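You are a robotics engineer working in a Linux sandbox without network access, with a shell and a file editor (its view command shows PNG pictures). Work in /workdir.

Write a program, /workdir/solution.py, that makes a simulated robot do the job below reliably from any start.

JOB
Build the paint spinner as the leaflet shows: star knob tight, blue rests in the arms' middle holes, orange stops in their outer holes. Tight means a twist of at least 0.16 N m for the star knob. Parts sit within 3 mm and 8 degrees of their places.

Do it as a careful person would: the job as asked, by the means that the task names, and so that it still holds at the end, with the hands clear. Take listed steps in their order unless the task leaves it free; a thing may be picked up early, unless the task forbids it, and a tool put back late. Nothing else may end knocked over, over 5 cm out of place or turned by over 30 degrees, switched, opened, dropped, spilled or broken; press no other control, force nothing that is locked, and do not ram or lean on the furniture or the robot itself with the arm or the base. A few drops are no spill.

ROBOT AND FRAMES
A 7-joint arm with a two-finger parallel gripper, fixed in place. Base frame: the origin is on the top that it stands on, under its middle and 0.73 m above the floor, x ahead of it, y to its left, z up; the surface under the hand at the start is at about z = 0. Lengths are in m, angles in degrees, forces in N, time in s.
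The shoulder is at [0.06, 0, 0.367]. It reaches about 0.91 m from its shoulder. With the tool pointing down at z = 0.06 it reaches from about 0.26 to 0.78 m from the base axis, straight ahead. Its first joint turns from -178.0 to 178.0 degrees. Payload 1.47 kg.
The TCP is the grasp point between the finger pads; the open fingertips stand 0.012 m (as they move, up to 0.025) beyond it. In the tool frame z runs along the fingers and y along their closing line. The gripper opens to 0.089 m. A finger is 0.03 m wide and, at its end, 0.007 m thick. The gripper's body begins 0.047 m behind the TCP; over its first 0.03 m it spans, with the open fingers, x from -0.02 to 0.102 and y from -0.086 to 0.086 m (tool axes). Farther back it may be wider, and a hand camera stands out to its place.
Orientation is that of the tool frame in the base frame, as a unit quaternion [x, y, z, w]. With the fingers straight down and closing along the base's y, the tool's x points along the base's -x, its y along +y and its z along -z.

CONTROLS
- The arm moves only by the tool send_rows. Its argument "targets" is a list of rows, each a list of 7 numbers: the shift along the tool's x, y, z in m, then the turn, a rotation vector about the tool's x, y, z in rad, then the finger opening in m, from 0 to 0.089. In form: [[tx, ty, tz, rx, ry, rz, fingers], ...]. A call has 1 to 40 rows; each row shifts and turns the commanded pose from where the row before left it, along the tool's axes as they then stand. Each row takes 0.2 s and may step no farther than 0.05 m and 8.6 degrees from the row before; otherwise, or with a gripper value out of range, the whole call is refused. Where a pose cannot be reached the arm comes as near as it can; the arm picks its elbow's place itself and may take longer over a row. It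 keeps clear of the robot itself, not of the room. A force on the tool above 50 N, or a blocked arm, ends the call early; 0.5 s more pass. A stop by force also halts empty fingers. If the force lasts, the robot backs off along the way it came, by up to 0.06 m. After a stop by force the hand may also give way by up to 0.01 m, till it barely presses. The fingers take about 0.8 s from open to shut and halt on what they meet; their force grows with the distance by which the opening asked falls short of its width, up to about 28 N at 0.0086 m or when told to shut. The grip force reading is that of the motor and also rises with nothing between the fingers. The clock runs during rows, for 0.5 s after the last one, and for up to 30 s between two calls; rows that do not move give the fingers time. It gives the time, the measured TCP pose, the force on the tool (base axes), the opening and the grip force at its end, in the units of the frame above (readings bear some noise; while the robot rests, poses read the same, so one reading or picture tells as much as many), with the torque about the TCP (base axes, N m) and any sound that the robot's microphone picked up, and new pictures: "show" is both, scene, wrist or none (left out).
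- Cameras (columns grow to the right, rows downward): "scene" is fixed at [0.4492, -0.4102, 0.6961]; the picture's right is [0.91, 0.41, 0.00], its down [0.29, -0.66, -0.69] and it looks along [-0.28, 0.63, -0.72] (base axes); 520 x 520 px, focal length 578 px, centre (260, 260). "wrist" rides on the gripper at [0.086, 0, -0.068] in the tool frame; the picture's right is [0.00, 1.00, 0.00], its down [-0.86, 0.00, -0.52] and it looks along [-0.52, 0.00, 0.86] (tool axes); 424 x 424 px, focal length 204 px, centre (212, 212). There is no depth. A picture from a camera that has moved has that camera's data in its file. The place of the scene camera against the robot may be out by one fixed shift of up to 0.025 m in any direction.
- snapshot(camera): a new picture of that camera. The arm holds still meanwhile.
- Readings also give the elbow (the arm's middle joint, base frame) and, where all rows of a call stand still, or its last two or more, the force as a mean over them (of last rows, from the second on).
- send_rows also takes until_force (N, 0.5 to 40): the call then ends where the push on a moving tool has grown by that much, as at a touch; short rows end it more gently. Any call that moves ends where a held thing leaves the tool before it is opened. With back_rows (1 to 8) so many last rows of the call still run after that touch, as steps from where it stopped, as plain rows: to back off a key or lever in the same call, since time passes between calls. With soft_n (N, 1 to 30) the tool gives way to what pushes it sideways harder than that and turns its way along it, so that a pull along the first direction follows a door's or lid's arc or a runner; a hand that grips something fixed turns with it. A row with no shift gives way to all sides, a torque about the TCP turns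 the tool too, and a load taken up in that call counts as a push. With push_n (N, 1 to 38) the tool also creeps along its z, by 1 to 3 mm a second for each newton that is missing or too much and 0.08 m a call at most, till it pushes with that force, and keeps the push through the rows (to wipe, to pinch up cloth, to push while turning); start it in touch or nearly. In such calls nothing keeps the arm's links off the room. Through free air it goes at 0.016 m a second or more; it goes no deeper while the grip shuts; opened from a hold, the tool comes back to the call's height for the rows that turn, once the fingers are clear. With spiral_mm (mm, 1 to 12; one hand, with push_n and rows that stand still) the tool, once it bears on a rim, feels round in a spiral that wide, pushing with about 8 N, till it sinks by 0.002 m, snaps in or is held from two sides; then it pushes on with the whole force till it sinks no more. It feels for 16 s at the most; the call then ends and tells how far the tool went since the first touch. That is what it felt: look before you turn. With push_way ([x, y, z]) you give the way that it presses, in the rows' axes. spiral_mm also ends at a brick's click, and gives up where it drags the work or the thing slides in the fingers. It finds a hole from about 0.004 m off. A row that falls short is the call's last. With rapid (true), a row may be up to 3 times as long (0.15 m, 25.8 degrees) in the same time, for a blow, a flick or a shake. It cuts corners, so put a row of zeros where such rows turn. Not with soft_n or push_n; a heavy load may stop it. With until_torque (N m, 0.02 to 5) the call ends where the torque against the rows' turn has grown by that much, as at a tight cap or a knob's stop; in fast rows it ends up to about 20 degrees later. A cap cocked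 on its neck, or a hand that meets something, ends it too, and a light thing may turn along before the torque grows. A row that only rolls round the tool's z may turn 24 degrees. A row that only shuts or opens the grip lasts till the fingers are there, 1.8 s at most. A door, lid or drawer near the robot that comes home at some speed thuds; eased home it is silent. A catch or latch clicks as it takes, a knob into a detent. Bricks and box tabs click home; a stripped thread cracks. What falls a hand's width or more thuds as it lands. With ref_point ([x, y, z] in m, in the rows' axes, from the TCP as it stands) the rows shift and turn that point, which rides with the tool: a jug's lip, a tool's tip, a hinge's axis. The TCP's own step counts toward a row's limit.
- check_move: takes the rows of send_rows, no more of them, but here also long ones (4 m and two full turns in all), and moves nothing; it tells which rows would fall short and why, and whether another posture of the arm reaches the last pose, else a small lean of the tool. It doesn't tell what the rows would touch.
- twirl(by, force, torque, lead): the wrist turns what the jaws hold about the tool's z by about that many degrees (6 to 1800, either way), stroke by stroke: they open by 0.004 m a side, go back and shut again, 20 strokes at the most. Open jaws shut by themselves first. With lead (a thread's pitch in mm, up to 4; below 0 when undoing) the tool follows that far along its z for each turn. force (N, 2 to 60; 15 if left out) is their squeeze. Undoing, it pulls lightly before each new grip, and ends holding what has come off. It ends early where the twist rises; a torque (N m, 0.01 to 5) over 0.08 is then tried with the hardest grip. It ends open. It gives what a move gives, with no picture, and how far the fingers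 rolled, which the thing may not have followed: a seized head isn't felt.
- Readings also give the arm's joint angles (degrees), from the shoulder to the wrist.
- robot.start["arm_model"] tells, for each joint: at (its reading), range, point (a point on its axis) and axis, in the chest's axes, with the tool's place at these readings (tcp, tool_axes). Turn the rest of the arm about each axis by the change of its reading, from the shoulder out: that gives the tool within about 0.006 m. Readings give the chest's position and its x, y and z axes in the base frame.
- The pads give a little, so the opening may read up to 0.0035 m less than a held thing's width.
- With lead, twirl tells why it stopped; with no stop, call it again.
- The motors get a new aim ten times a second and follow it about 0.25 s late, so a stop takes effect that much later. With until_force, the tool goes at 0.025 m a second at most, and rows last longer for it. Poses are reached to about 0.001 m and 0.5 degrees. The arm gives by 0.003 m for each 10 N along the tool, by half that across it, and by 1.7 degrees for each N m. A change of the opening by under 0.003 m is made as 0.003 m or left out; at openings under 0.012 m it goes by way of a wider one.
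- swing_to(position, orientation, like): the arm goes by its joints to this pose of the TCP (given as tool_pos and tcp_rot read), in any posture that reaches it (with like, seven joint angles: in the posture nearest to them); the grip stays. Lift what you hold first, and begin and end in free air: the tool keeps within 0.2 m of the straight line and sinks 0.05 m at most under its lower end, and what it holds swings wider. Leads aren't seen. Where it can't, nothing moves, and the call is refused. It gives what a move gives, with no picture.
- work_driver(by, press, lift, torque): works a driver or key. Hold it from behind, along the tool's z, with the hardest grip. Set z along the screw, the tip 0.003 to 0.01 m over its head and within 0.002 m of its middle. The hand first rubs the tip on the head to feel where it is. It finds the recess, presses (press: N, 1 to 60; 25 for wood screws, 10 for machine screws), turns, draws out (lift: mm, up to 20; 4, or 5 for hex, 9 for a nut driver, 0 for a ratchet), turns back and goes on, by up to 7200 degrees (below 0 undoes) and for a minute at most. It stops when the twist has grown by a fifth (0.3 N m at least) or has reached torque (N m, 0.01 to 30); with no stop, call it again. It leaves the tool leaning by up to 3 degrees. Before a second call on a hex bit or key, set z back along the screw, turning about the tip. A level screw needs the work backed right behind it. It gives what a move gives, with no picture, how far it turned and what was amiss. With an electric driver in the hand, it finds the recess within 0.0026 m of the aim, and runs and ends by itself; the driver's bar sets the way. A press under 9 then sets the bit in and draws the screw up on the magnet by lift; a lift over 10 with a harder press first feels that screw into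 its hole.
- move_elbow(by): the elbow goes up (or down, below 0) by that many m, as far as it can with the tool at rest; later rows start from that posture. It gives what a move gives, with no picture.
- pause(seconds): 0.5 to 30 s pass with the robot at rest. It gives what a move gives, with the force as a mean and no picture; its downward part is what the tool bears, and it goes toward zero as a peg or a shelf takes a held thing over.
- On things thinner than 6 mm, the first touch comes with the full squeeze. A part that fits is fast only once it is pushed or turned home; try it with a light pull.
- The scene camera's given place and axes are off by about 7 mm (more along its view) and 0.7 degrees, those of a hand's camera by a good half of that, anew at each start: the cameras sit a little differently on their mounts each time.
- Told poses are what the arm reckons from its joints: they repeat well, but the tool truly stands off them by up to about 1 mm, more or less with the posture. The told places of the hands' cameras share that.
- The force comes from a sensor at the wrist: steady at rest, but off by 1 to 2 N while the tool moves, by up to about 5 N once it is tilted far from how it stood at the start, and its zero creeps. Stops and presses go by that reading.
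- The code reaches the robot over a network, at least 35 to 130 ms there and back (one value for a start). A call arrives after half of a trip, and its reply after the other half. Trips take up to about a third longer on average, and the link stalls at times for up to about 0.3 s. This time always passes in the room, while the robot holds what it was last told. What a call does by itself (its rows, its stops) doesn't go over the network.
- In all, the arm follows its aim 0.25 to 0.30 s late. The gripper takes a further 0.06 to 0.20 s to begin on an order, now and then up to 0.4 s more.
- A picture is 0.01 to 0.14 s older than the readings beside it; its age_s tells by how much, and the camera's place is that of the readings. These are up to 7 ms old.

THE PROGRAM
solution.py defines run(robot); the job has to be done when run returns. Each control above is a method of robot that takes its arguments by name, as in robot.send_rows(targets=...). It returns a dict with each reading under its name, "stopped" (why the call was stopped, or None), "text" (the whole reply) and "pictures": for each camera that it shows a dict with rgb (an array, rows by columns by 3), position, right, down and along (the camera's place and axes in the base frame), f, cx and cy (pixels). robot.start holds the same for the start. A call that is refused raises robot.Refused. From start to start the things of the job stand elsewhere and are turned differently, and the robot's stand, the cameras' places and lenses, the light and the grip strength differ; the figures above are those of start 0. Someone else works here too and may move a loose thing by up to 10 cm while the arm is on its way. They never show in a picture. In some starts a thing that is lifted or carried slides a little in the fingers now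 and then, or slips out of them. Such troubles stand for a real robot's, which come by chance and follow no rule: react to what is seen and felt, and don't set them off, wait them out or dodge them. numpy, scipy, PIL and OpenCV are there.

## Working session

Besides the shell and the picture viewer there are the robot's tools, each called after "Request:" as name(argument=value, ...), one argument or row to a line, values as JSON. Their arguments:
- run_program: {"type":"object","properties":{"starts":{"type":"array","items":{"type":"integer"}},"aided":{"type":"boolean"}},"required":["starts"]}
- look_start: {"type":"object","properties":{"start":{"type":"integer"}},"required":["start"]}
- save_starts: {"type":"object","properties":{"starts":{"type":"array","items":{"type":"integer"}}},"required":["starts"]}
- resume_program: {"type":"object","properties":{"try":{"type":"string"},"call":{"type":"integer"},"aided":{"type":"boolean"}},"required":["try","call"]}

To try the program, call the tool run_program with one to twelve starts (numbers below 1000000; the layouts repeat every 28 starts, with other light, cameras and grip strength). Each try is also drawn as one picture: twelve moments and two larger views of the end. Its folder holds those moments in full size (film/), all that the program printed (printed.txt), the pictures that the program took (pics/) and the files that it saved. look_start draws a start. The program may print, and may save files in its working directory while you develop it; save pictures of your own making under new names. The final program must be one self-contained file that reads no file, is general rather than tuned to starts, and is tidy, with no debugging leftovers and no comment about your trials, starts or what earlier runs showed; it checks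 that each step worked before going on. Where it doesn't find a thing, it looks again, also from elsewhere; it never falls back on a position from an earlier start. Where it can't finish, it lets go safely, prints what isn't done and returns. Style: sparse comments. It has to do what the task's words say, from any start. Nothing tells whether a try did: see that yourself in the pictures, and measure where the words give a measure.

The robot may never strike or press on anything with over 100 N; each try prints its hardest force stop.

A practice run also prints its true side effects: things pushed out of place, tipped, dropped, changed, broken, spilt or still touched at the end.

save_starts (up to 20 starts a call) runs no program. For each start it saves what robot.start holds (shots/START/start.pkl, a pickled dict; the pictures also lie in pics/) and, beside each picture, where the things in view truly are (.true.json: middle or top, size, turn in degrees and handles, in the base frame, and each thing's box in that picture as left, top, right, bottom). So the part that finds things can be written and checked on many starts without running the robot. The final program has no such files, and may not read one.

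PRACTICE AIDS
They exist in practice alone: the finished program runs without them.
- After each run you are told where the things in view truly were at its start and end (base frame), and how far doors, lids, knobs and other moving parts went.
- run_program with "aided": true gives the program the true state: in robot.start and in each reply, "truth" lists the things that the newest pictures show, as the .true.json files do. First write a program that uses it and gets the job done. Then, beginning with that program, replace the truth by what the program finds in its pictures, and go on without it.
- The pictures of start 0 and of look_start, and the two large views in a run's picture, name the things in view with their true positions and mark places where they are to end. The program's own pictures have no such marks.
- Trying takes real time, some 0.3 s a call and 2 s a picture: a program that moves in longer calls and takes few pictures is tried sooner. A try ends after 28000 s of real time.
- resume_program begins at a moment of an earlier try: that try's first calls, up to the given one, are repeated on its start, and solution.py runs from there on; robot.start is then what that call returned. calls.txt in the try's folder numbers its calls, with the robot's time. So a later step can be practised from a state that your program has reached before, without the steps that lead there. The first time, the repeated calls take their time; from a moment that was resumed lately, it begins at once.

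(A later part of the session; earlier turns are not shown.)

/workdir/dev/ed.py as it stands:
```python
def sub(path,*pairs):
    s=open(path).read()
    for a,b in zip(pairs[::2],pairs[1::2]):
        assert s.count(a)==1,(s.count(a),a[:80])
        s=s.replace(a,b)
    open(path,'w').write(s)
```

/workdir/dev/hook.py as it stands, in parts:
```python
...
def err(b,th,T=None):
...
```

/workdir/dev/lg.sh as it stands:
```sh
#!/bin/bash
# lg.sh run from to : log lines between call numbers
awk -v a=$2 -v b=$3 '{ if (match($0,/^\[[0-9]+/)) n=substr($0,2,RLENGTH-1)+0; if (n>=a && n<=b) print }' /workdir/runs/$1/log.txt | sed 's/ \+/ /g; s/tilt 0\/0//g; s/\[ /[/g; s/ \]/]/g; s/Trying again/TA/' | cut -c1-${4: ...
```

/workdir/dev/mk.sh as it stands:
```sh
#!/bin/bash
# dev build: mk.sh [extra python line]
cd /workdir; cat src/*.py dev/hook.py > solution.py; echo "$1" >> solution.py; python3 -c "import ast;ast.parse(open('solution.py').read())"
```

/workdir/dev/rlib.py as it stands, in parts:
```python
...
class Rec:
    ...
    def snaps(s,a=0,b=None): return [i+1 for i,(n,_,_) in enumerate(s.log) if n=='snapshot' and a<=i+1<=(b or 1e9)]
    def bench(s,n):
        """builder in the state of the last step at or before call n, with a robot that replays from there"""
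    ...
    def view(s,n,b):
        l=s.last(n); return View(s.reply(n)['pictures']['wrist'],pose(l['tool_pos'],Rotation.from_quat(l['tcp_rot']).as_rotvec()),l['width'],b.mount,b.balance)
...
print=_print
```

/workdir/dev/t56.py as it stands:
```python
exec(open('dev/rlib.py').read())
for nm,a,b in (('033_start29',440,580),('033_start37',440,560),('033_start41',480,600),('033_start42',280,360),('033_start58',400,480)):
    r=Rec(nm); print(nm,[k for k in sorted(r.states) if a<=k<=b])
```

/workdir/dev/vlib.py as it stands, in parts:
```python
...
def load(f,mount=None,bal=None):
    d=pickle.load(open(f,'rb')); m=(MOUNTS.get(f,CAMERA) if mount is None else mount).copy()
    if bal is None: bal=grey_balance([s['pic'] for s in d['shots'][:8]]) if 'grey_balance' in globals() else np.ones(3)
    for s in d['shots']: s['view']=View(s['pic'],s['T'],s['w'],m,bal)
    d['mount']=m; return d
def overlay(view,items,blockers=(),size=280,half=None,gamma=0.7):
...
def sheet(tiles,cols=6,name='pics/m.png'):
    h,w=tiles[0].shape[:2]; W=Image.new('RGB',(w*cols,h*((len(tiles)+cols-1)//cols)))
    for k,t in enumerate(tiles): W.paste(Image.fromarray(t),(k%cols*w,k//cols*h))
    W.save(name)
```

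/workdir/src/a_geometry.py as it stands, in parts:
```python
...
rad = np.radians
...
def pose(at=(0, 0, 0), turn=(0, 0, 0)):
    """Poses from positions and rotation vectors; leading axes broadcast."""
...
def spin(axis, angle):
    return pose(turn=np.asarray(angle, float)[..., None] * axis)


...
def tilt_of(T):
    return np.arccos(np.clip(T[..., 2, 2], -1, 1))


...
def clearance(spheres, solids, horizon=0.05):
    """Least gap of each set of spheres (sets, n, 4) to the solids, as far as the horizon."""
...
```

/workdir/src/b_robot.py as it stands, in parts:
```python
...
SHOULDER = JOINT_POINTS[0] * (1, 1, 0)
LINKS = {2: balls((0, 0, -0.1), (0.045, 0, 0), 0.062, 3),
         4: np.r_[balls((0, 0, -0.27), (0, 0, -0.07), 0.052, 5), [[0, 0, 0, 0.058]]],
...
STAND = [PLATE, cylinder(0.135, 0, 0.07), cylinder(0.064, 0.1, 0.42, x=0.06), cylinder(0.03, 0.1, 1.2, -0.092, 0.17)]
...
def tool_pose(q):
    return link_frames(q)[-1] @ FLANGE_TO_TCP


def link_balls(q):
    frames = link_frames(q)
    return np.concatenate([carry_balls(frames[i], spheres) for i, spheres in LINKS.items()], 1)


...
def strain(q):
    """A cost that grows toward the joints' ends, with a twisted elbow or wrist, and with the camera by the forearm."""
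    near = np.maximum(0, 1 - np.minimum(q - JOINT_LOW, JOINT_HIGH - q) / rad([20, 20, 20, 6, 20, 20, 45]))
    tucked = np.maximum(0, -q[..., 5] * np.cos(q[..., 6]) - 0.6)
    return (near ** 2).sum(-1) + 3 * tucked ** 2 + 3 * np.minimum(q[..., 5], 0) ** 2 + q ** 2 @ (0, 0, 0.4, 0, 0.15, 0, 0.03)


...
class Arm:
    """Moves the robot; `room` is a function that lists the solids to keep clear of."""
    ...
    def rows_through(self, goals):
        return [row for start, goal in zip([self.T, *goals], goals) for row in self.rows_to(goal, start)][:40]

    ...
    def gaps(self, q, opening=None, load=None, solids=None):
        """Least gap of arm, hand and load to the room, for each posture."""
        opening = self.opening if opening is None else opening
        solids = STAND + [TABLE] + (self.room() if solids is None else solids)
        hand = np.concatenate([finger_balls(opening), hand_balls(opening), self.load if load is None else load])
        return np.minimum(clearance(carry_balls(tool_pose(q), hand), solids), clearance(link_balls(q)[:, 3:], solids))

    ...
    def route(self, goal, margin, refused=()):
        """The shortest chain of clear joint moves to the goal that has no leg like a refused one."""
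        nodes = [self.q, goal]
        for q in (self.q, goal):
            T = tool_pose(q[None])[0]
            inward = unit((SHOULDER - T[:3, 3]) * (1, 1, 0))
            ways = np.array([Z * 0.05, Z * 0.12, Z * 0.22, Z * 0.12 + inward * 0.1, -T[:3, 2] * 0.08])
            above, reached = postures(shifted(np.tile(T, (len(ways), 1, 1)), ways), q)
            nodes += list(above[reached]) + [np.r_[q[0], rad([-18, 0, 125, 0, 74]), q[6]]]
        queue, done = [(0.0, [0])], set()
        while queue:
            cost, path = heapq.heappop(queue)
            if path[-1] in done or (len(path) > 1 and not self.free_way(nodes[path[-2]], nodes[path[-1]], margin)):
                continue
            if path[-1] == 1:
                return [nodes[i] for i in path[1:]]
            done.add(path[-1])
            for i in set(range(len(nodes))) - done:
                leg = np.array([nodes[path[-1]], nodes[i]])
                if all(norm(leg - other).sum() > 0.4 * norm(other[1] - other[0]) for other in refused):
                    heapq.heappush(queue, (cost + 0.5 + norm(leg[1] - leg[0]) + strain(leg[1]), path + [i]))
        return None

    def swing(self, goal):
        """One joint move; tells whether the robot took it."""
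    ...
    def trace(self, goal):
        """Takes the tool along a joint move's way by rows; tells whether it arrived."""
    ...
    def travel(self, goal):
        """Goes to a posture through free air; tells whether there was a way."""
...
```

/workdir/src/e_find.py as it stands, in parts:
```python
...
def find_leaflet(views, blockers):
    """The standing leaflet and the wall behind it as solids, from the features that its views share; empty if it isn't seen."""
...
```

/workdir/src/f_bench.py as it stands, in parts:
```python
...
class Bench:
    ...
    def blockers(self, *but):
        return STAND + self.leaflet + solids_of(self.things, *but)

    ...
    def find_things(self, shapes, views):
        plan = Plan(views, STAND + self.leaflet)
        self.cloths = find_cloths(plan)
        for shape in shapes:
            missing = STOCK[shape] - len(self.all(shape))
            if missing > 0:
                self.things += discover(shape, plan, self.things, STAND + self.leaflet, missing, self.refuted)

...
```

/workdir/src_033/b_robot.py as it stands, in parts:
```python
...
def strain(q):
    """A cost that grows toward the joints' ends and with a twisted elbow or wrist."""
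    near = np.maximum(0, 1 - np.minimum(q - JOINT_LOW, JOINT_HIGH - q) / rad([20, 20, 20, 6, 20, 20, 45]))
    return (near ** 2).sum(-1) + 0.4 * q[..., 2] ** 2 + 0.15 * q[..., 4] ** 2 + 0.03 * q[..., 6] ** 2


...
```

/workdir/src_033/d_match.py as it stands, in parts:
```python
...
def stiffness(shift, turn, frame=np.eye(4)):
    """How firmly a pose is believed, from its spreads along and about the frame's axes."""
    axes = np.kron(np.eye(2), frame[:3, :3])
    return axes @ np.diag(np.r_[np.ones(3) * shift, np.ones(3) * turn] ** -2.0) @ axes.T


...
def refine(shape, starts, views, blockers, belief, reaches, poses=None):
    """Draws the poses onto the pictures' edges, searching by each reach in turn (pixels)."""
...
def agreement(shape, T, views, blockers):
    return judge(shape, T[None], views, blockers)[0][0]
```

```bash
cd /workdir && export OMP_NUM_THREADS=1 OPENBLAS_NUM_THREADS=1 && cat > dev/t57.py <<'E'
exec(open('dev/rlib.py').read())
np.set_printoptions(precision=0)
Q,B,S=pickle.load(open('dev/swings.pkl','rb'))
def g(q,sl): return 1000*clearance(link_balls(rad(q))[:,sl],STAND[3:],0.3)
print('reached, upper arm',np.sort(g(Q,slice(0,3)))[:400:10])
print('swing goals ok, upper arm',np.sort(g(S[:,2],slice(0,3)))[:40])
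print('reached, rest',np.sort(g(Q,slice(3,None)))[:400:10])
print('swing goals ok, rest',np.sort(g(S[:,2],slice(3,None)))[:40])
print('to column',np.sort(1000*clearance(link_balls(rad(Q))[:,:3],STAND[:3],0.3))[:100:10])
groups={}
for a,b in B: groups.setdefault((*np.round(a/25).astype(int),*np.round(b/25).astype(int)),(a,b))
for a,b in groups.values():
    p=np.linspace(a,b,30)
    if g(p,slice(0,None)).min()<60: print(a,b,g(b[None],slice(0,3)),g(b[None],slice(3,None)),'path',g(p,slice(0,3)).min().round(),g(p,slice(3,None)).min().round())
print(len(groups))
E
python3 dev/t57.py
```

```text
reached, upper arm [-2.  2.  4.  7.  8.  9. 11. 17. 18. 18. 18. 18. 19. 19. 19. 19. 20. 21. 21. 22. 23. 23. 24. 24. 24. 24. 24. 25. 25. 25. 25. 25. 26. 26. 27. 27. 27. 27. 27. 27.]
swing goals ok, upper arm [ 3.  5.  6. 14. 15. 15. 17. 17. 18. 18. 18. 18. 18. 18. 18. 18. 18. 18. 18. 18. 18. 18. 18. 18. 18. 18. 18. 18. 18. 18. 18. 18. 19. 19. 19. 19. 19. 19. 19. 19.]
reached, rest [-54.  20.  21.  22.  22.  23.  24.  26.  28.  29.  29.  30.  31.  31.  32.  33.  33.  34.  34.  35.  35.  36.  36.  36.  36.  37.  37.  37.  38.  38.  38.  39.  39.  39.  40.  40.  40.  40.  40.
  40.]
swing goals ok, rest [-54. -53. -48. -34.  12.  14.  19.  19.  20.  20.  20.  20.  21.  21.  21.  21.  21.  21.  21.  21.  21.  22.  22.  22.  22.  22.  22.  22.  22.  22.  22.  22.  22.  23.  23.  23.  23.  23.  23.
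  23.]
to column [48. 48. 48. 48. 48. 48. 48. 48. 48. 48.]
[-88. -33.  -2. 144.  -1.  64.   1.] [ 92.   4.  -0. 163.   0.  13.   0.] [91.] [65.] path 44.0 65.0
[112.  24.  -3. 125. -38.  98. 160.] [114.  32.  -5. 124. -37.  93. 163.] [-14.] [36.] path -14.0 19.0
[ 95. -29.   5. 154. -42.  44. -91.] [ 96.  18.  -3. 169.  14. -38.   6.] [53.] [56.] path 53.0 37.0
[ 95. -29.   5. 154. -42.  44. -91.] [ 55.  19.   9. 166. -33. -33. -10.] [131.] [146.] path 111.0 37.0
[ 72.  21.   5. 120.   9.  52.  28.] [106.  35.  -5. 121. -36.  92. 163.] [10.] [71.] path 10.0 71.0
[118.  13. -90. 161.  21.   8.  23.] [ 153.   41. -136.  150.   27.   51.   12.] [-25.] [38.] path -25.0 38.0
[118.  13. -90. 161.  21.   8.  23.] [ 155.   43. -141.  144.   23.   59.   13.] [-21.] [26.] path -24.0 26.0
[120.   7. -40. 166.   4.   2.  30.] [131. -18.   0. 125.   0.  74.  40.] [184.] [-67.] path 81.0 -67.0
[ 65.  26.   1. 125.   2.  59.   3.] [121.  33.  -9. 122. -48.  59. 149.] [-34.] [22.] path -34.0 22.0
[ 96.  18.   0. 144. -99.  30. -32.] [ 80.   6.   3. 165. -11. -23.   2.] [97.] [94.] path 51.0 58.0
[ 95.   7.   1. 147. -88.  29. -46.] [ 72.  20.   9. 166. -32. -34. -10.] [100.] [94.] path 75.0 50.0
[ 69.  12.   0. 130.  -0.  37.  81.] [147.  42. -50. 153.  40. -20.  35.] [-67.] [-15.] path -77.0 -15.0
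[ 97.  39. -10. 112. -40.  59. 146.] [ 63.  31.   5. 118.  25.  62.   0.] [122.] [212.] path 44.0 128.0
[ 97.  39. -10. 112. -40.  59. 146.] [103.   2.  -3. 152. -69.  39. -68.] [89.] [36.] path 39.0 36.0
[ 66.  19. -27. 159.  34. -13.  14.] [ 154.   48. -128.  152.   38.   47.    4.] [-40.] [4.] path -60.0 4.0
[ 66.  19. -27. 159.  34. -13.  14.] [ 154.   48. -128.  152.   37.   47.    4.] [-40.] [4.] path -60.0 4.0
[ 96.  17.  -4. 142. -44.  44. 151.] [ 52.  26.   6. 128.  37.  62.  25.] [137.] [233.] path 56.0 70.0
[ 72. -14.   9. 148.   3.  46. -83.] [123.  33.  -8. 130. -51.  67. 144.] [-42.] [11.] path -42.0 11.0
[ 106.   21.  -36.  150.   -4.    4. -120.] [128.  40. -10. 118. -54.  71. 156.] [-68.] [26.] path -68.0 26.0
[ 93.  11.   4. 150.  -2.  20. -39.] [140.  49.  -6.  98. -35.  91. 156.] [-54.] [53.] path -90.0 13.0
[ 91.  10.   6. 150.  -3.  20. -39.] [137.  47.  -8. 109. -39.  81. 158.] [-70.] [40.] path -86.0 16.0
[ 78.   0.   3. 131.  21.  55.  64.] [127.  45. -11. 114. -52.  72. 157.] [-62.] [41.] path -62.0 40.0
[ 75.  -4.   1. 122.  18.  68.  65.] [131.  15. -13. 119. -53.  90. 139.] [20.] [-44.] path 20.0 -44.0
[ 72.  -3.   3.  85.  17. 103.  74.] [127.  45. -11. 114. -52.  72. 157.] [-62.] [41.] path -62.0 41.0
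[ 71.   2.   3.  70.  18. 113.  77.] [131.  15. -13. 119. -53.  90. 139.] [20.] [-44.] path 20.0 -44.0
[ 74.  -8.   8. 127.   1.  60. -83.] [131.  44.  -7. 108. -46.  81. 154.] [-81.] [35.] path -81.0 24.0
[ 76. -18.   6. 155.   3.  43. -85.] [127.  45. -11. 114. -51.  72. 156.] [-62.] [40.] path -62.0 31.0
[ 80.  19.   2. 138.  -2.  24. -81.] [128.  37. -11. 117. -52.  75. 153.] [-63.] [19.] path -63.0 19.0
[ 76.  11.   6. 138.  -2.  31. -81.] [126.  45. -11. 114. -52.  71. 156.] [-60.] [42.] path -60.0 42.0
[ 97.  18.  -2. 118. -20.  87. 159.] [ 53.  16.  -7. 142. -48.  39. -37.] [132.] [224.] path 51.0 66.0
[ 78. -26.   1. 135.  18.  65. 105.] [141.  13.  -9. 116. -40.  97. 134.] [27.] [-70.] path 27.0 -70.0
87
```

```bash
cd /workdir && sed -i 's/link_balls(q)\[:, 3:\]/link_balls(q)/g' src/*.py && sed -i 's/(0.045, 0, 0), 0.062, 3)/(0.045, 0, 0), 0.056, 3)/' src/b_robot.py && grep -n "link_balls" src/*.py && cat src/a_geometry.py src/b_robot.py > solution.py && cat >> solution.py <<'E'

def run(robot):
    np.set_printoptions(precision=0,suppress=True)
    arm=Arm(robot,lambda:[])
    home=rad([-75,-18,0,125,0,74,0]); arm.travel(home)
    f=open('log.txt','w')
    for a,b in (([-64,1,-4,160,-37,-45,13],[-64,-18,0,125,0,74,13]),([-64,1,-4,160,-37,-45,13],[-4,36,-1,92,-4,82,-7]),([-50,-18,-24,144,-86,-24,63],[-50,-18,0,125,0,74,63]),([-70,-16,-1,113,-132,-37,121],[-70,-18,0,125,0,74,121]),([-84,-2,14,44,-154,-81,160],[-84,-18,0,125,0,74,160])):
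        a,b=rad(a),rad(b)
        try:
            h=arm.travel(home); ok=arm.travel(a); qa=np.degrees(arm.q)
            s=arm.swing(b); t=None
            if not s:
                t=arm.trace(b)
            print(h,ok,qa,'swing',s,'trace',t,np.degrees(b),np.degrees(arm.q),file=f,flush=True)
            if t is False:
                way=tool_pose(np.linspace(arm.q,b,14)[1:]); print('     ',robot.check_move(targets=arm.rows_through(way))['text'][:260].replace('\n',' '),file=f)
        except Trouble as e: print('trouble',e,file=f)
E
dev/lg.sh 033_start41 525 568 160 | head -20; python3 - <<'E'
import pickle,numpy as np
np.set_printoptions(precision=0,suppress=True)
d=pickle.load(open('/workdir/runs/033_start41/rec.pkl','rb'))
for n in range(555,575):
    name,k,r=d['log'][n-1]
    print(n,name,r[:40] if isinstance(r,str) else (np.array(r['tool_pos'])*1000,np.array(r['joint angles']),r['width'],r['stopped']) if 'tool_pos' in r else '')
E
```

```text
src/b_robot.py:75:def link_balls(q):
src/b_robot.py:170:        return np.minimum(clearance(carry_balls(tool_pose(q), hand), solids), clearance(link_balls(q), solids))
src/g_holds.py:146:        fine &= clearance(link_balls(q), self.solids) > 0.008
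src/g_holds.py:150:        fine &= (self.gaps(away, whole_hand) > 0.006) & (clearance(link_balls(q), self.solids) > 0.008)
[540 973s] spinner 7 True err [-0. -0.2 0.6] |err [-0. 0.2 -0.4]  yaw 0.3|err [0.3 0.2 -0.9] tilt 178/0 yaw 89.7
[544 982s] spinner 2 True err [-0.2 -0.6 -0.1] |err [0.1 -0.2 -0.5]  yaw 0.2|err [0.1 -0.3 -0.7] tilt 180/0 yaw 89.7
[548 990s] spinner 4 True err [-0.1 -0.8 -0.] |err [0. -0.2 -0.4]  yaw 0.2|err [0.1 -0.3 -0.6] tilt 180/0 yaw 89.7
[548 990s] inspected 0 0
[548 990s] stock {} leaflet 3 cloths 6
[552 998s] identify blue rest 2 0.64 err [-0.1 0.2 -0.2] tilt 91/90 true [384. -402. 11.]
[554 1000s] identify blue rest 3 0.66 err [-0.1 0.3 -0.1] tilt 90/90 true [384. -402. 11.]
[559 1006s] confirm err [-0.2 -0. -0.3] tilt 90/90 true [384. -402. 11.]
[563 1012s] grasp blue rest tool az -40 lean 61 side 0 grip [1.2 -0. 41.2] pitch -30.0 w 0.0221
 REFUSED 567 swing_to it found no way there; nothing moved
 REFUSED 568 swing_to it found no way there; nothing moved
 REFUSED 570 swing_to it found no way there; nothing moved
 REFUSED 571 swing_to it found no way there; nothing moved
 REFUSED 572 swing_to it found no way there; nothing moved
 REFUSED 573 swing_to it found no way there; nothing moved
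 REFUSED 575 swing_to it found no way there; nothing moved
 REFUSED 576 swing_to it found no way there; nothing moved
 REFUSED 577 swing_to it found no way there; nothing moved
 REFUSED 578 swing_to it found no way there; nothing moved
 REFUSED 580 swing_to it found no way there; nothing moved
555 send_rows (array([ 375., -401.,   88.]), array([-52.,  31.,   0., 119.,   0.,  30., -41.]), 0.0364, None)
556 swing_to (array([ 354., -376.,  205.]), array([-63.,  26.,  -1., 157., -24., -63.,  -1.]), 0.0364, None)
557 swing_to (array([ 354., -377.,   85.]), array([-62.,  55.,  -1., 143., -20., -78.,  -6.]), 0.0364, None)
558 check_move 
559 snapshot 
560 send_rows (array([ 370., -389.,   50.]), array([-61.,  63.,   0., 135., -19., -78.,  -7.]), 0.0364, None)
561 send_rows (array([ 369., -390.,   34.]), array([-61.,  66.,  -0., 133., -19., -78.,  -7.]), 0.0364, None)
562 send_rows (array([ 370., -389.,   30.]), array([-61.,  66.,   0., 132., -19., -78.,  -7.]), 0.0364, None)
563 send_rows (array([ 369., -390.,   30.]), array([-61.,  67.,  -0., 132., -19., -78.,  -7.]), 0.0221, None)
564 send_rows (array([ 369., -390.,   51.]), array([-61.,  62.,  -0., 136., -19., -78.,  -6.]), 0.0221, None)
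565 send_rows (array([ 353., -376.,   84.]), array([-61.,  56.,  -1., 143., -20., -79.,  -6.]), 0.0221, None)
566 swing_to (array([ 353., -376.,  304.]), array([-64.,   1.,  -4., 160., -37., -45.,  13.]), 0.0221, None)
567 swing_to it found no way there; nothing moved
568 swing_to it found no way there; nothing moved
569 swing_to (array([ 353., -376.,  424.]), array([-50., -18., -24., 144., -86., -24.,  63.]), 0.0221, None)
570 swing_to it found no way there; nothing moved
571 swing_to it found no way there; nothing moved
572 swing_to it found no way there; nothing moved
573 swing_to it found no way there; nothing moved
574 swing_to (array([ 353., -377.,  544.]), array([ -70.,  -16.,   -1.,  113., -132.,  -37.,  121.]), 0.0221, None)
```

Request:
run_program(
  starts=[41],
  aided=true,
)

```text
start 41: the program ran to its end; ended at 60 s after 24 calls; force stops 0; side effects: none; picture: runs/036_start41/film.png
truly, at the start (base frame, m): spinner foot middle [0.438, -0.028, 0.043], turned -45.0 degrees; thrust bearing middle [0.247, 0.052, 0.013], turned -45.0 degrees; spinner hub middle [0.317, 0.099, 0.024], turned -149.0 degrees; spinner arm middle [0.251, 0.253, 0.015], turned -139.0 degrees; spinner arm middle [0.261, 0.165, 0.015], turned 45.0 degrees; blue canvas rest middle [0.477, -0.218, 0.025], turned -112.0 degrees; blue canvas rest middle [0.542, -0.194, 0.027], turned -45.0 degrees; blue canvas rest middle [0.576, -0.16, 0.027], turned -45.0 degrees; blue canvas rest middle [0.585, -0.08, 0.014], turned -99.0 degrees; orange canvas stop middle [0.543, -0.263, 0.034], turned -45.0 degrees; orange canvas stop middle [0.577, -0.229, 0.034], turned -45.0 degrees; orange canvas stop middle [0.611, -0.195, 0.034], turned -45.0 degrees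; orange canvas stop middle [0.645, -0.161, 0.034], turned -45.0 degrees; star knob middle [0.429, 0.225, 0.017], turned 137.0 degrees; peg board middle [0.576, -0.194, 0.011], turned -45.0 degrees; red tea towel middle [0.772, -0.309, 0.019], its own corners [[0.773, -0.258, 0.001], [0.687, -0.297, 0.024], [0.691, -0.352, 0.003], [0.867, -0.397, 0.001]], 33% lying open
truly, at the end (base frame, m): spinner foot middle [0.438, -0.028, 0.043], turned -45.0 degrees; thrust bearing middle [0.247, 0.052, 0.013], turned -45.0 degrees; spinner hub middle [0.317, 0.099, 0.024], turned -149.0 degrees; spinner arm middle [0.251, 0.253, 0.015], turned -139.0 degrees; spinner arm middle [0.261, 0.165, 0.015], turned 45.0 degrees; blue canvas rest middle [0.477, -0.218, 0.025], turned -112.0 degrees; blue canvas rest middle [0.542, -0.194, 0.027], turned -45.0 degrees; blue canvas rest middle [0.576, -0.16, 0.027], turned -45.0 degrees; blue canvas rest middle [0.585, -0.08, 0.014], turned -99.0 degrees; orange canvas stop middle [0.543, -0.263, 0.034], turned -45.0 degrees; orange canvas stop middle [0.577, -0.229, 0.034], turned -45.0 degrees; orange canvas stop middle [0.611, -0.195, 0.034], turned -45.0 degrees; orange canvas stop middle [0.645, -0.161, 0.034], turned -45.0 degrees; star knob middle [0.429, 0.225, 0.017], turned 137.0 degrees
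```

```bash
cd /workdir && sed -E 's/ +/ /g; s/\. / /g; s/\.\]/]/g' runs/036_start41/log.txt
```

```text
True True [-61 1 -7 160 -36 -45 13] swing True trace None [-64 -18 0 125 0 74 13] [-60 -18 -4 125 -1 74 14]
True True [-59 1 -8 160 -37 -45 13] swing True trace None [-4 36 -1 92 -4 82 -7] [-4 36 -1 92 -4 82 -7]
True True [-48 -19 -25 144 -86 -23 63] swing True trace None [-50 -18 0 125 0 74 63] [-49 -18 -1 125 -0 74 63]
True True [ -94 -17 17 115 -120 -42 111] swing True trace None [-70 -18 0 125 0 74 121] [-68 -18 -2 125 -1 74 122]
True True [ -88 -2 18 44 -154 -81 160] swing True trace None [-84 -18 0 125 0 74 160] [-81 -18 -2 125 -1 74 161]
```

```bash
cd /workdir && export OMP_NUM_THREADS=1 OPENBLAS_NUM_THREADS=1 && cat > dev/t58.py <<'E'
exec(open('dev/rlib.py').read())
np.set_printoptions(precision=0)
rows=[]
for nm in sorted(os.path.basename(os.path.dirname(f)) for f in glob.glob('runs/0[123]*/rec.pkl')):
    try: r=Rec(nm)
    except Exception: continue
    last=r.start
    for n,(name,k,rep) in enumerate(r.log,1):
        if name=='swing_to': rows.append((*last['joint angles'],*k['like'],last['grip_force'],last['width'],isinstance(rep,str)))
        if isinstance(rep,dict) and 'joint angles' in rep: last=rep
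R=np.array(rows); pickle.dump(R,open('dev/swings2.pkl','wb'))
E
python3 dev/t58.py; cat > dev/t59.py <<'E'
exec(open('dev/rlib.py').read())
np.set_printoptions(precision=0)
R=pickle.load(open('dev/swings2.pkl','rb'))
_,i=np.unique(np.round(R[:,:14]/12),axis=0,return_index=True); R=R[i]
out=[]
for r in R:
    q=np.linspace(rad(r[:7]),rad(r[7:14]),25); T=tool_pose(q); g=T[:,2,:3]
    d=np.degrees(np.arccos(np.clip(g@g[0],-1,1))); e=np.degrees(np.arccos(np.clip(g@g[-1],-1,1)))
    out.append((r[14]>8,r[16],d[-1],d.max(),(d+e).max()-d[-1],1000*clearance(link_balls(q),STAND[3:],0.3).min()))
O=np.array(out); O=O[O[:,5]>10]
for held in (0,1):
    for c,name in ((2,'tilt change'),(3,'max'),(4,'detour')):
        print('held',held,name,[(lo,int(((O[:,0]==held)&(O[:,c]>=lo)&(O[:,c]<lo+10)).sum()),int(((O[:,0]==held)&(O[:,1]==1)&(O[:,c]>=lo)&(O[:,c]<lo+10)).sum())) for lo in range(0,130,10)])
E
python3 dev/t59.py
```

```text
held 0 tilt change [(0, 1949, 2), (10, 1061, 4), (20, 95, 0), (30, 78, 2), (40, 21, 0), (50, 11, 0), (60, 13, 0), (70, 22, 0), (80, 1, 0), (90, 3, 0), (100, 0, 0), (110, 0, 0), (120, 0, 0)]
held 0 max [(0, 1851, 2), (10, 1100, 3), (20, 153, 1), (30, 79, 2), (40, 21, 0), (50, 9, 0), (60, 15, 0), (70, 22, 0), (80, 1, 0), (90, 2, 0), (100, 1, 0), (110, 0, 0), (120, 0, 0)]
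held 0 detour [(0, 2859, 8), (10, 276, 0), (20, 72, 0), (30, 22, 0), (40, 23, 0), (50, 2, 0), (60, 0, 0), (70, 0, 0), (80, 0, 0), (90, 0, 0), (100, 0, 0), (110, 0, 0), (120, 0, 0)]
held 1 tilt change [(0, 902, 4), (10, 120, 0), (20, 58, 2), (30, 35, 2), (40, 18, 3), (50, 6, 2), (60, 19, 11), (70, 14, 8), (80, 18, 4), (90, 38, 24), (100, 12, 4), (110, 8, 4), (120, 0, 0)]
held 1 max [(0, 862, 0), (10, 143, 2), (20, 71, 1), (30, 37, 4), (40, 15, 3), (50, 9, 1), (60, 19, 11), (70, 12, 7), (80, 19, 4), (90, 39, 25), (100, 13, 5), (110, 8, 4), (120, 0, 0)]
held 1 detour [(0, 1060, 12), (10, 75, 7), (20, 43, 7), (30, 39, 21), (40, 18, 8), (50, 3, 3), (60, 2, 2), (70, 3, 3), (80, 2, 2), (90, 1, 1), (100, 0, 0), (110, 0, 0), (120, 0, 0)]
```

```bash
cd /workdir && export OMP_NUM_THREADS=1 OPENBLAS_NUM_THREADS=1 && cat > /tmp/e2.py <<'E'
exec(open('dev/ed.py').read())
sub('src/b_robot.py',
'''    """A cost that grows toward the joints' ends, with a twisted elbow or wrist, and with the camera by the forearm."""''',
'''    """A cost that grows toward the joints' ends and with a twisted elbow or wrist."""''',
'''    tucked = np.maximum(0, -q[..., 5] * np.cos(q[..., 6]) - 0.6)
''','',
''' + 3 * tucked ** 2 + 3 * np.minimum(q[..., 5], 0) ** 2 +''',' +',
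''' + strain(leg[1]), path''',', path')
E
python3 /tmp/e2.py; cat > dev/t60.py <<'E'
exec(open('dev/rlib.py').read())
np.set_printoptions(precision=0)
for nm,n0 in (('033_start42',314),('033_start42',338),('033_start58',440),('033_start58',464)):
    r=Rec(nm); ks=sorted(r.states); n1=ks[ks.index(n0)+1]
    b=r.bench(n1); ns=r.snaps(n0,n0+17)[:8]; views=[r.view(n,b) for n in ns]
    first=[r.view(n,b) for n in r.snaps(0,19)[:8]]; b.leaflet=find_leaflet(first,STAND)
    b.things=[t for t in b.things if t.shape is not ARM or t.base]
    b.robot.truth=[t for n in ns for t in r.log[n-1][2]['truth']]
    b.find_things([ARM],views)
    print(nm,n0,[(err(b,t),t.sure) for t in b.all(ARM) if not t.base])
E
python3 dev/t60.py
```

```text
033_start42 314 [('err [-0. -1.  0.] tilt 154/149 yaw -1.1 true [253. 246.  70.]', np.True_)]
033_start42 338 [('err [-10.   0.  -9.] tilt 163/149 yaw -9.1 true [253. 246.  70.]', np.False_)]
033_start58 440 [('err [ 1. -2. -0.] tilt 157/149 yaw -2.9 true [233. 258.  70.]', np.False_)]
033_start58 464 [('err [-3. -3. -2.] tilt 165/149 yaw -10.8 true [233. 258.  70.]', np.False_)]
```

```bash
cd /workdir && dev/mk.sh "RESUME=('033_start42',314); STOP_AT=430"
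```

```text
(no output)
```

Request:
resume_program(
  try="033_start42",
  call=314,
  aided=true,
)

```text
start 42: the program ran to its end; ended at 841 s after 121 calls; force stops 0; side effects: none; picture: runs/037_start42/film.png
truly, at the start (base frame, m): spinner foot middle [0.226, 0.184, 0.043], turned -45.0 degrees; thrust bearing middle [0.181, 0.445, 0.011], turned 157.0 degrees; spinner hub middle [0.07, 0.334, 0.024], turned -44.0 degrees; spinner arm middle [-0.011, 0.427, 0.015], turned 46.0 degrees; spinner arm middle [0.029, 0.388, 0.015], turned 46.0 degrees; blue canvas rest middle [0.243, -0.023, 0.017], turned -94.0 degrees; blue canvas rest middle [0.33, 0.018, 0.027], turned -45.0 degrees; blue canvas rest middle [0.445, 0.004, 0.017], turned -78.0 degrees; blue canvas rest middle [0.397, 0.086, 0.027], turned -45.0 degrees; orange canvas stop middle [0.331, -0.051, 0.034], turned -45.0 degrees; orange canvas stop middle [0.365, -0.017, 0.034], turned -45.0 degrees; orange canvas stop middle [0.399, 0.017, 0.034], turned -45.0 degrees; orange canvas stop middle [0.455, 0.091, 0.01], turned -48.0 degrees; star knob middle [0.134, 0.398, 0.02], turned -44.0 degrees; spinner leaflet middle [0.477, 0.33, 0.133], turned -55.0 degrees
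truly, at the end (base frame, m): spinner foot middle [0.257, 0.214, 0.043], turned -46.0 degrees; spinner hub middle [0.257, 0.214, 0.052], turned -120.0 degrees; spinner arm middle [0.257, 0.214, 0.065], turned 60.0 degrees; spinner arm middle [0.253, 0.246, 0.07], turned -19.0 degrees; blue canvas rest middle [0.243, -0.023, 0.017], turned -94.0 degrees; blue canvas rest middle [0.33, 0.018, 0.027], turned -45.0 degrees; blue canvas rest middle [0.445, 0.004, 0.017], turned -78.0 degrees; blue canvas rest middle [0.397, 0.086, 0.027], turned -45.0 degrees; orange canvas stop middle [0.331, -0.051, 0.034], turned -45.0 degrees; orange canvas stop middle [0.365, -0.017, 0.034], turned -45.0 degrees; orange canvas stop middle [0.399, 0.017, 0.034], turned -45.0 degrees; orange canvas stop middle [0.455, 0.091, 0.01], turned -48.0 degrees; star knob middle [0.134, 0.398, 0.02], turned -44.0 degrees; peg board middle [0.364, 0.018, 0.011], turned -45.0 degrees; red tea towel middle [0.56, -0.097, 0.019], its own corners [[0.561, -0.046, 0.001], [0.475, -0.085, 0.024], [0.479, -0.14, 0.003], [0.655, -0.185, 0.001]], 33% lying open; spinner leaflet middle [0.477, 0.33, 0.133], turned -55.0 degrees
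Trying again: the arm is not where it was
Trying again: no way to take the arm
END calls 435 pictures 148
```

```bash
cd /workdir && dev/lg.sh 037_start42 314 700 170
```

```text
[328 528s] spinner 6 True err [-0.6 -0.6 0.9] |err [-0.2 -0.8 1.3]  yaw -0.5
[333 539s] spinner 2 True err [-1. -1.2 0.1] |err [-0.6 -1. 0.3]  yaw -0.3
[337 547s] spinner 4 True err [-1.2 -0.9 0.2] |err [-0.6 -1. 0.4]  yaw -0.3
[337 547s] inspected 0 0
[337 547s] stock {} leaflet 3 cloths 7
[341 570s] identify arm 2 0.31 err [-3.8 -0.1 4.6] tilt 28/149 yaw 0.7 true [253. 246. 70.]
[343 579s] identify arm 3 0.26 err [-5.2 0.2 5.7] tilt 26/149 yaw 1.0 true [253. 246. 70.]
[345 593s] identify arm 3 0.18 err [-3.7 -0.2 6.5] tilt 22/149 yaw 2.6 true [253. 246. 70.]
>>> TA: the arm is not where it was
[361 618s] spinner 8 True err [-0.4 -0.5 0.8] |err [0.1 -0.6 1.] tilt 1/0 yaw -0.5
[366 633s] spinner 2 True err [-1.1 -1.1 0.3] |err [-0.7 -1.1 0.4]  yaw -0.3
[370 642s] spinner 4 True err [-1.3 -1. 0.4] |err [-0.7 -1. 0.4] tilt 1/0 yaw -0.3
[370 642s] inspected 0 0
[370 642s] stock {} leaflet 3 cloths 7
[374 662s] identify arm 2 0.28 err [9.1 -4.6 6.6] tilt 155/149 yaw -2.5 true [253. 246. 70.]
[376 672s] identify arm 3 0.24 err [-0.2 -3.2 -3.9] tilt 154/149 yaw -2.5 true [253. 246. 70.]
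[378 686s] identify arm 3 0.18 err [-1.8 0.8 2.7] tilt 158/149 yaw -4.1 true [253. 246. 70.]
>>> TA: the arm is not where it was
[392 707s] spinner 7 True err [-0.5 -0.5 0.8] |err [-0.3 -0.8 1.] tilt 1/0 yaw -0.3
[397 721s] spinner 2 True err [-0.8 -1.1 0.5] |err [-0.5 -1.1 0.7]  yaw -0.2
[401 730s] spinner 4 True err [-1. -1. 0.6] |err [-0.5 -1. 0.8]  yaw -0.2
[401 730s] inspected 0 0
[401 730s] stock {} leaflet 3 cloths 6
[405 751s] identify arm 2 0.17 err [-20.5 -4.9 -24.6] tilt 161/149 yaw -10.1 true [253. 246. 70.]
>>> TA: the arm is not where it was
[418 773s] spinner 6 True err [-0.5 -0.4 1.1] |err [-0. -0.8 1.5]  yaw -0.4
[423 784s] spinner 2 True err [-1.1 -1.1 0.3] |err [-0.7 -0.9 0.5]  yaw -0.3
[427 792s] spinner 4 True err [-1.3 -0.9 0.5] |err [-0.7 -0.9 0.6]  yaw -0.3
[427 792s] inspected 0 0
[427 792s] stock {} leaflet 3 cloths 7
[431 819s] identify arm 2 0.39 err [-66. -113.4 1.1] tilt 180/0 yaw -0.1 true [257. 214. 65.]
[433 829s] identify arm 3 0.39 err [-66.1 -113.4 0.9] tilt 180/0 yaw -0.2 true [257. 214. 65.]
[435 841s] identify arm 3 0.35 err [-66.4 -113.1 1.5] tilt 180/0 yaw -0.2 true [257. 214. 65.]
>>> TA: no way to take the arm
>>> END calls 435 pictures 148
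```

```bash
cd /workdir && export OMP_NUM_THREADS=1 OPENBLAS_NUM_THREADS=1 && cat dev/vlib.py && cat src/d_match.py
```

```text
import glob,pickle,time,sys,os,warnings
for _f in sorted(glob.glob('src/*.py')): exec(compile(open(_f).read(),_f,'exec'))
from PIL import Image, ImageDraw
np.set_printoptions(precision=2,suppress=True,linewidth=200)
MOUNTS=pickle.load(open('dev/mounts_c.pkl','rb')) if os.path.exists('dev/mounts_c.pkl') else {}
SETS=sorted(glob.glob('runs/00[89]_start*/data.pkl'),key=lambda f:int(f.split('start')[1].split('/')[0]))
def sno(f): return int(f.split('start')[1].split('/')[0])
KIND={'spinner foot':FOOT,'thrust bearing':BEARING,'spinner hub':HUB,'spinner arm':ARM,'star knob':KNOB,'blue canvas rest':REST,'orange canvas stop':STOP,'spinner parts board':PARTS_BOARD,'peg board':PEG_BOARD}
def true_pose(t):
    sh=KIND[t['name']]; yaw=rad(t['yaw']+(90 if 'board' in t['name'] else 30 if 'knob' in t['name'] else 0))
    return pose(t['centre'],Z*yaw)@spin(X,rad(t['tilt']))@pose(-sh.middle)
def load(f,mount=None,bal=None):
    d=pickle.load(open(f,'rb')); m=(MOUNTS.get(f,CAMERA) if mount is None else mount).copy()
    if bal is None: bal=grey_balance([s['pic'] for s in d['shots'][:8]]) if 'grey_balance' in globals() else np.ones(3)
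    for s in d['shots']: s['view']=View(s['pic'],s['T'],s['w'],m,bal)
    d['mount']=m; return d
def overlay(view,items,blockers=(),size=280,half=None,gamma=0.7):
    sh,T=items[0]; c=carry(T,sh.middle[None]); uv=view.pixels(c)[0][0]; z=carry(inverse(view.camera),c)[0,2]
    r=half or max(sh.radius*2,sh.height)*0.8/z*204; k=size/2/r
    A=np.array([[k,0,size/2-k*uv[0]],[0,k,size/2-k*uv[1]]])
    im=cv2.warpAffine(view.fine,A,(size,size),flags=cv2.INTER_CUBIC); im=np.ascontiguousarray((np.clip(im/255,0,1)**gamma*255).astype('u1'))
    for sh,T in items:
        m=Match(sh,T[None],view,list(blockers),2); s=m.support*np.exp(-(m.offset/1.2)**2)
        for p,q in zip(m.uv@A[:,:2].T+A[:,2],s): cv2.circle(im,(int(p[0]*8),int(p[1]*8)),8,(0,255,0) if q>0.3 else (255,0,255),-1,shift=3)
    return im
def sheet(tiles,cols=6,name='pics/m.png'):
    h,w=tiles[0].shape[:2]; W=Image.new('RGB',(w*cols,h*((len(tiles)+cols-1)//cols)))
    for k,t in enumerate(tiles): W.paste(Image.fromarray(t),(k%cols*w,k//cols*h))
    W.save(name)
# ---------------------------------------------------------------- matching shapes to pictures

def ramp(value, low, high):
    return np.clip((value - low) / (high - low), 0, 1)


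# hue from and to, saturation at which a colour begins and is full, brightness under which it fades
HUES = {"orange": (10, 21, 0.36, 0.56, 12), "wood": (24, 42, 0.13, 0.24, 45), "green": (95, 175, 0.08, 0.18, 8),
        "blue": (200, 226, 0.36, 0.68, 3), "red": (-12, 5, 0.3, 0.45, 15), "yellow": (42, 58, 0.42, 0.55, 15),
        "bluish": (195, 240, 0.1, 0.38, 5)}


def likeness(colour, rgb):
    """How well each pixel suits a colour, from 0 to 1."""
    if colour == "board":
        return np.maximum(likeness("green", rgb), likeness("wood", rgb))
    hsv = cv2.cvtColor(rgb.reshape(1, -1, 3), cv2.COLOR_RGB2HSV).reshape(rgb.shape) if rgb.size else rgb
    hue, chroma, value = hsv[..., 0], hsv[..., 1] * hsv[..., 2], hsv[..., 2]
    if colour in HUES:
        low, high, pale, full, dim = HUES[colour]
        beyond = np.abs(wrap(hue - (low + high) / 2, 360)) - (high - low) / 2
        like = ramp(beyond, 2 + (high - low) / 5, 0) * ramp(chroma / (value + dim), pale, full)
        return like * (1 - likeness("yellow", rgb)) if colour == "wood" else like
    if colour == "dark":
        return ramp(np.log(value + chroma + 5), np.log(250), np.log(15))
    return ramp(chroma / (value + 40), 0.27, 0.12) * (1 - likeness("green", rgb))


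def grey_balance(pictures):
    """Channel gains that make the pictures' light, pale areas grey."""
    rgb = np.concatenate([picture["rgb"][::4, ::4].reshape(-1, 3) for picture in pictures]).astype(float)
    rgb, gains = rgb[(rgb.mean(1) > 95) & (rgb.max(1) < 245)], np.ones(3)
    for share in (0.6, 0.7, 0.8, 0.87):
        pale = rgb[(rgb * gains).min(1) > share * (rgb * gains).max(1)]
        if len(pale) > 100:
            gains = np.median(pale.mean(1, keepdims=True) / pale, 0)
    return gains


class Sight:
    """What the wrist camera can see from a tool pose. `mount` is its pose on the tool, shared by all sights."""

    def __init__(self, picture, tool, opening, mount):
        self.tool, self.mount = tool, mount
        self.hand = [solid.moved(tool) for solid in hand_solids(opening)]
        self.f, self.centre = picture["f"], np.array([picture["cx"], picture["cy"]]) - 0.5

    @property
    def camera(self):
        return self.tool @ self.mount

    def pixels(self, points):
        """Where points appear, and whether that is within the picture."""
        local = (points - self.camera[:3, 3]) @ self.camera[:3, :3]
        uv = self.f * local[..., :2] / np.maximum(local[..., 2:], 1e-3)
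        return uv + self.centre, np.all(np.abs(uv) < self.centre - 4, -1) & (local[..., 2] > 0.02)

    def sees(self, points, blockers):
        free, eye = self.pixels(points)[1], self.camera[:3, 3]
        if free.any():
            flat = points[free]
            middle = flat.mean(0)
            sight, spread = np.linspace(eye, middle, 30), norm(flat - middle).max() + 0.015
            for solid in self.hand + blockers:
                if solid.distance(sight).min() < spread:
                    free[free] = ~solid.hides(points[free], eye, 0.0003 if solid in self.hand else -0.0012)
        return free


class View(Sight):
    def __init__(self, picture, tool, opening, mount, balance):
        super().__init__(picture, tool, opening, mount)
        rgb = np.float32(picture["rgb"] * balance)
        self.fine, self.coarse = cv2.GaussianBlur(rgb, (0, 0), 0.6), cv2.GaussianBlur(rgb, (0, 0), 1.2)

    def colours(self, uv, coarse=False):
        flat = np.float32(uv).reshape(-1, 2)
        padded = np.resize(flat, (len(flat) // 512 + 1, 512, 2))
        found = cv2.remap(self.coarse if coarse else self.fine, padded, None, cv2.INTER_LINEAR,
                          borderMode=cv2.BORDER_REPLICATE)
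        return found.reshape(-1, 3)[:len(flat)].reshape(uv.shape[:-1] + (3,))


def contrast(change):
    grey = change.mean(-1, keepdims=True)
    return grey[..., 0] ** 2 + 1.5 * ((change - grey) ** 2).sum(-1)


class Match:
    """The picture's edges beside a shape's edges, for several poses of the shape at once."""

    def __init__(self, shape, poses, view, blockers, reach):
        camera = view.camera
        eyes = np.einsum("hji,hj->hi", poses[:, :3, :3], camera[:3, 3] - poses[:, :3, 3])
        front = [eyes @ normal.T > (normal * shape.points).sum(1) for normal in (shape.one, shape.other)]
        h, i = np.nonzero((front[0] != front[1]) | (front[0] & shape.sharp))
        for solid in shape.solids:
            free = ~solid.hides(shape.points[i], eyes[h], -0.0004)
            h, i = h[free], i[free]
        points = np.einsum("nij,nj->ni", poses[h, :3, :3], shape.points[i]) + poses[h, :3, 3]
        free = view.sees(points, blockers)
        h, i, points = h[free], i[free], points[free]
        outline = front[0][h, i] != front[1][h, i]

        ray = (points - camera[:3, 3]) @ camera[:3, :3]
        turn = camera[:3, :3].T @ poses[h, :3, :3]
        stretch, outward = (np.einsum("nij,nj->ni", turn, v) for v in (shape.stretch[i], shape.one[i] + shape.other[i]))
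        across = np.cross(ray, stretch)
        length = norm(across[:, :2]) + 1e-12
        across *= (np.where((across * outward).sum(1) < 0, -1, 1) / length)[:, None]
        self.pose, self.points, self.uv = h, points, view.pixels(points)[0]
        self.slope = view.f / ray[:, 2:] * across @ camera[:3, :3].T
        self.weight = np.minimum(view.f * length / ray[:, 2] ** 2, 6) * np.where(outline, 1, 0.5)
        self.offset, self.support = self.scan(shape.colour, view, across[:, :2], outline, reach)

    def scan(self, colour, view, normal, outline, reach):
        step = 1 if reach <= 4 else reach / 4
        steps = np.arange(-np.ceil(reach / step) - 2, np.ceil(reach / step) + 3) * step
        line = self.uv[:, None] + steps[:, None] * normal[:, None]
        aside = 0.8 * step * normal[:, None, ::-1] * (1, -1)
        left, right = view.colours(line + aside, step > 1.4), view.colours(line - aside, step > 1.4)
        rgb = (left + right) / 2
        change = contrast(rgb[:, 2:] - rgb[:, :-2]) - contrast(left - right)[:, 1:-1]
        edge = np.sqrt(np.maximum(change, 0))
        before, here, after = edge[:, :-2], edge[:, 1:-1], edge[:, 2:]
        offset = steps[2:-2] + step * np.clip((after - before) / (4 * here - 2 * before - 2 * after + 1e-9), -0.5, 0.5)
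        faint = 0.1 * (rgb[:, 2:-2].mean(-1) + 40)
        support = here ** 2 / (here ** 2 + faint ** 2) * (here >= np.maximum(before, after))
        like = likeness(colour, rgb)
        if colour == "dark":
            like = ramp(like - like.min(1, keepdims=True), 0.03, 0.15)
        inside, outside = (likeness("bluish", rgb) if colour == "blue" else like)[:, :-4], like[:, 4:]  # blur pales blue
        support *= np.where(outline[:, None], (0.2 + 0.8 * inside) * (1 - 0.6 * outside * (colour != "metal")),
                            0.3 + 0.7 * np.maximum(inside, outside))
        best = np.argmax(support * np.exp(-(offset / reach) ** 2 * 1.5), 1)[:, None]
        return np.take_along_axis(offset, best, 1)[:, 0], np.take_along_axis(support, best, 1)[:, 0]

    def trust(self, scale):
        return self.weight * self.support / (1 + (self.offset / scale) ** 2) ** 2

    def totals(self, count):
        """For each pose, the length of edge that the picture bears out and the length that should show."""
        borne = self.weight * self.support * np.exp(-(self.offset / 1.2) ** 2)
        return np.array([np.bincount(self.pose, values, count) for values in (borne, self.weight)])


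def stiffness(shift, turn, frame=np.eye(4)):
    """How firmly a pose is believed, from its spreads along and about the frame's axes."""
    axes = np.kron(np.eye(2), frame[:3, :3])
    return axes @ np.diag(np.r_[np.ones(3) * shift, np.ones(3) * turn] ** -2.0) @ axes.T


def nudged(shape, poses, steps):
    middle = carry(poses, shape.middle[None])[..., 0, :]
    return pose(middle + steps[..., :3], steps[..., 3:]) @ shifted(poses, -middle)


def refine(shape, starts, views, blockers, belief, reaches, poses=None):
    """Draws the poses onto the pictures' edges, searching by each reach in turn (pixels)."""
    poses, count = starts if poses is None else poses, len(starts)
    for reach in reaches:
        middle = carry(poses, shape.middle[None])[:, 0]
        drift = np.c_[middle - carry(starts, shape.middle[None])[:, 0], turn_of(poses @ np.swapaxes(starts, 1, 2))]
        A, b = np.tile(belief, (count, 1, 1)), -drift @ belief
        for view in views:
            match = Match(shape, poses, view, blockers, reach)
            J = np.c_[match.slope, np.cross(match.points - middle[match.pose], match.slope)]
            weighted = J * (match.trust(0.6 * reach) / reach ** 2)[:, None]
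            np.add.at(A, match.pose, weighted[:, :, None] * J[:, None])
            np.add.at(b, match.pose, weighted * match.offset[:, None])
        poses = nudged(shape, poses, 1.2 * np.linalg.solve(A, b[..., None])[..., 0])
    return poses


def judge(shape, poses, views, blockers):
    """For each pose, the share of its edges that the views bear out, and a merit for choosing among poses."""
    borne, due = sum(Match(shape, poses, view, blockers, 2).totals(len(poses)) for view in views)
    sunk = np.maximum(0, -0.003 - (poses[:, 2, :3] @ shape.points.T).min(1) - poses[:, 2, 3])
    return borne / (due + 15), borne - (0.4 + 20 * sunk) * due


def agreement(shape, T, views, blockers):
    return judge(shape, T[None], views, blockers)[0][0]
```

```bash
cd /workdir && export OMP_NUM_THREADS=1 OPENBLAS_NUM_THREADS=1 && cat > dev/t61.py <<'E'
exec(open('dev/rlib.py').read())
np.set_printoptions(precision=2)
r=Rec('037_start42'); b=r.bench(345); tiles=[]
ns=r.snaps(338,345)+r.snaps(371,378)
t=[t for t in r.log[ns[0]-1][2]['truth'] if t['name']=='spinner arm' and abs(t['centre'][2]-0.07)<0.002][0]; print(t)
views=[r.view(n,b) for n in ns]; bl=b.blockers()
best=[]
for roll in (149,-149,31,-31):
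    T=pose(t['centre'],Z*rad(t['yaw']))@spin(X,rad(roll))@pose(-ARM.middle)
    T2=refine(ARM,T[None],views,bl,stiffness(0.002,0.05),(4,3,2,2))[0]
    print(roll,[round(agreement(ARM,T,[v],bl),2) for v in views],agreement(ARM,T2,views,bl),np.degrees(tilt_of(T2)),np.degrees(np.arcsin(T2[2,0])))
    best.append((agreement(ARM,T2,views,bl),T2))
T=max(best,key=lambda e:e[0])[1]
sheet([overlay(v,[(ARM,T)],bl,420,half=130) for v in views],3)
E
python3 dev/t61.py
```

```text
{'name': 'spinner arm', 'centre': [0.253, 0.246, 0.07], 'size': [0.25, 0.028, 0.014], 'yaw': -19.0, 'tilt': 149, 'foot_top_z': [0.0, 0.141]}
149 [np.float64(0.07), np.float64(0.05), np.float64(0.06), np.float64(0.03), np.float64(0.05), np.float64(0.05), np.float64(0.05), np.float64(0.03)] 0.061036081364873276 150.42056859080049 0.2600598178554936
-149 [np.float64(0.09), np.float64(0.05), np.float64(0.05), np.float64(0.03), np.float64(0.07), np.float64(0.06), np.float64(0.05), np.float64(0.03)] 0.06839639125646425 148.7683585538016 1.6395409526428504
31 [np.float64(0.08), np.float64(0.05), np.float64(0.06), np.float64(0.05), np.float64(0.05), np.float64(0.06), np.float64(0.06), np.float64(0.03)] 0.06596628549173088 32.04038541158716 1.6074907982028908
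-31 [np.float64(0.07), np.float64(0.05), np.float64(0.05), np.float64(0.02), np.float64(0.05), np.float64(0.05), np.float64(0.05), np.float64(0.02)] 0.06386223637882313 31.144031620649027 0.44594281049608536
```

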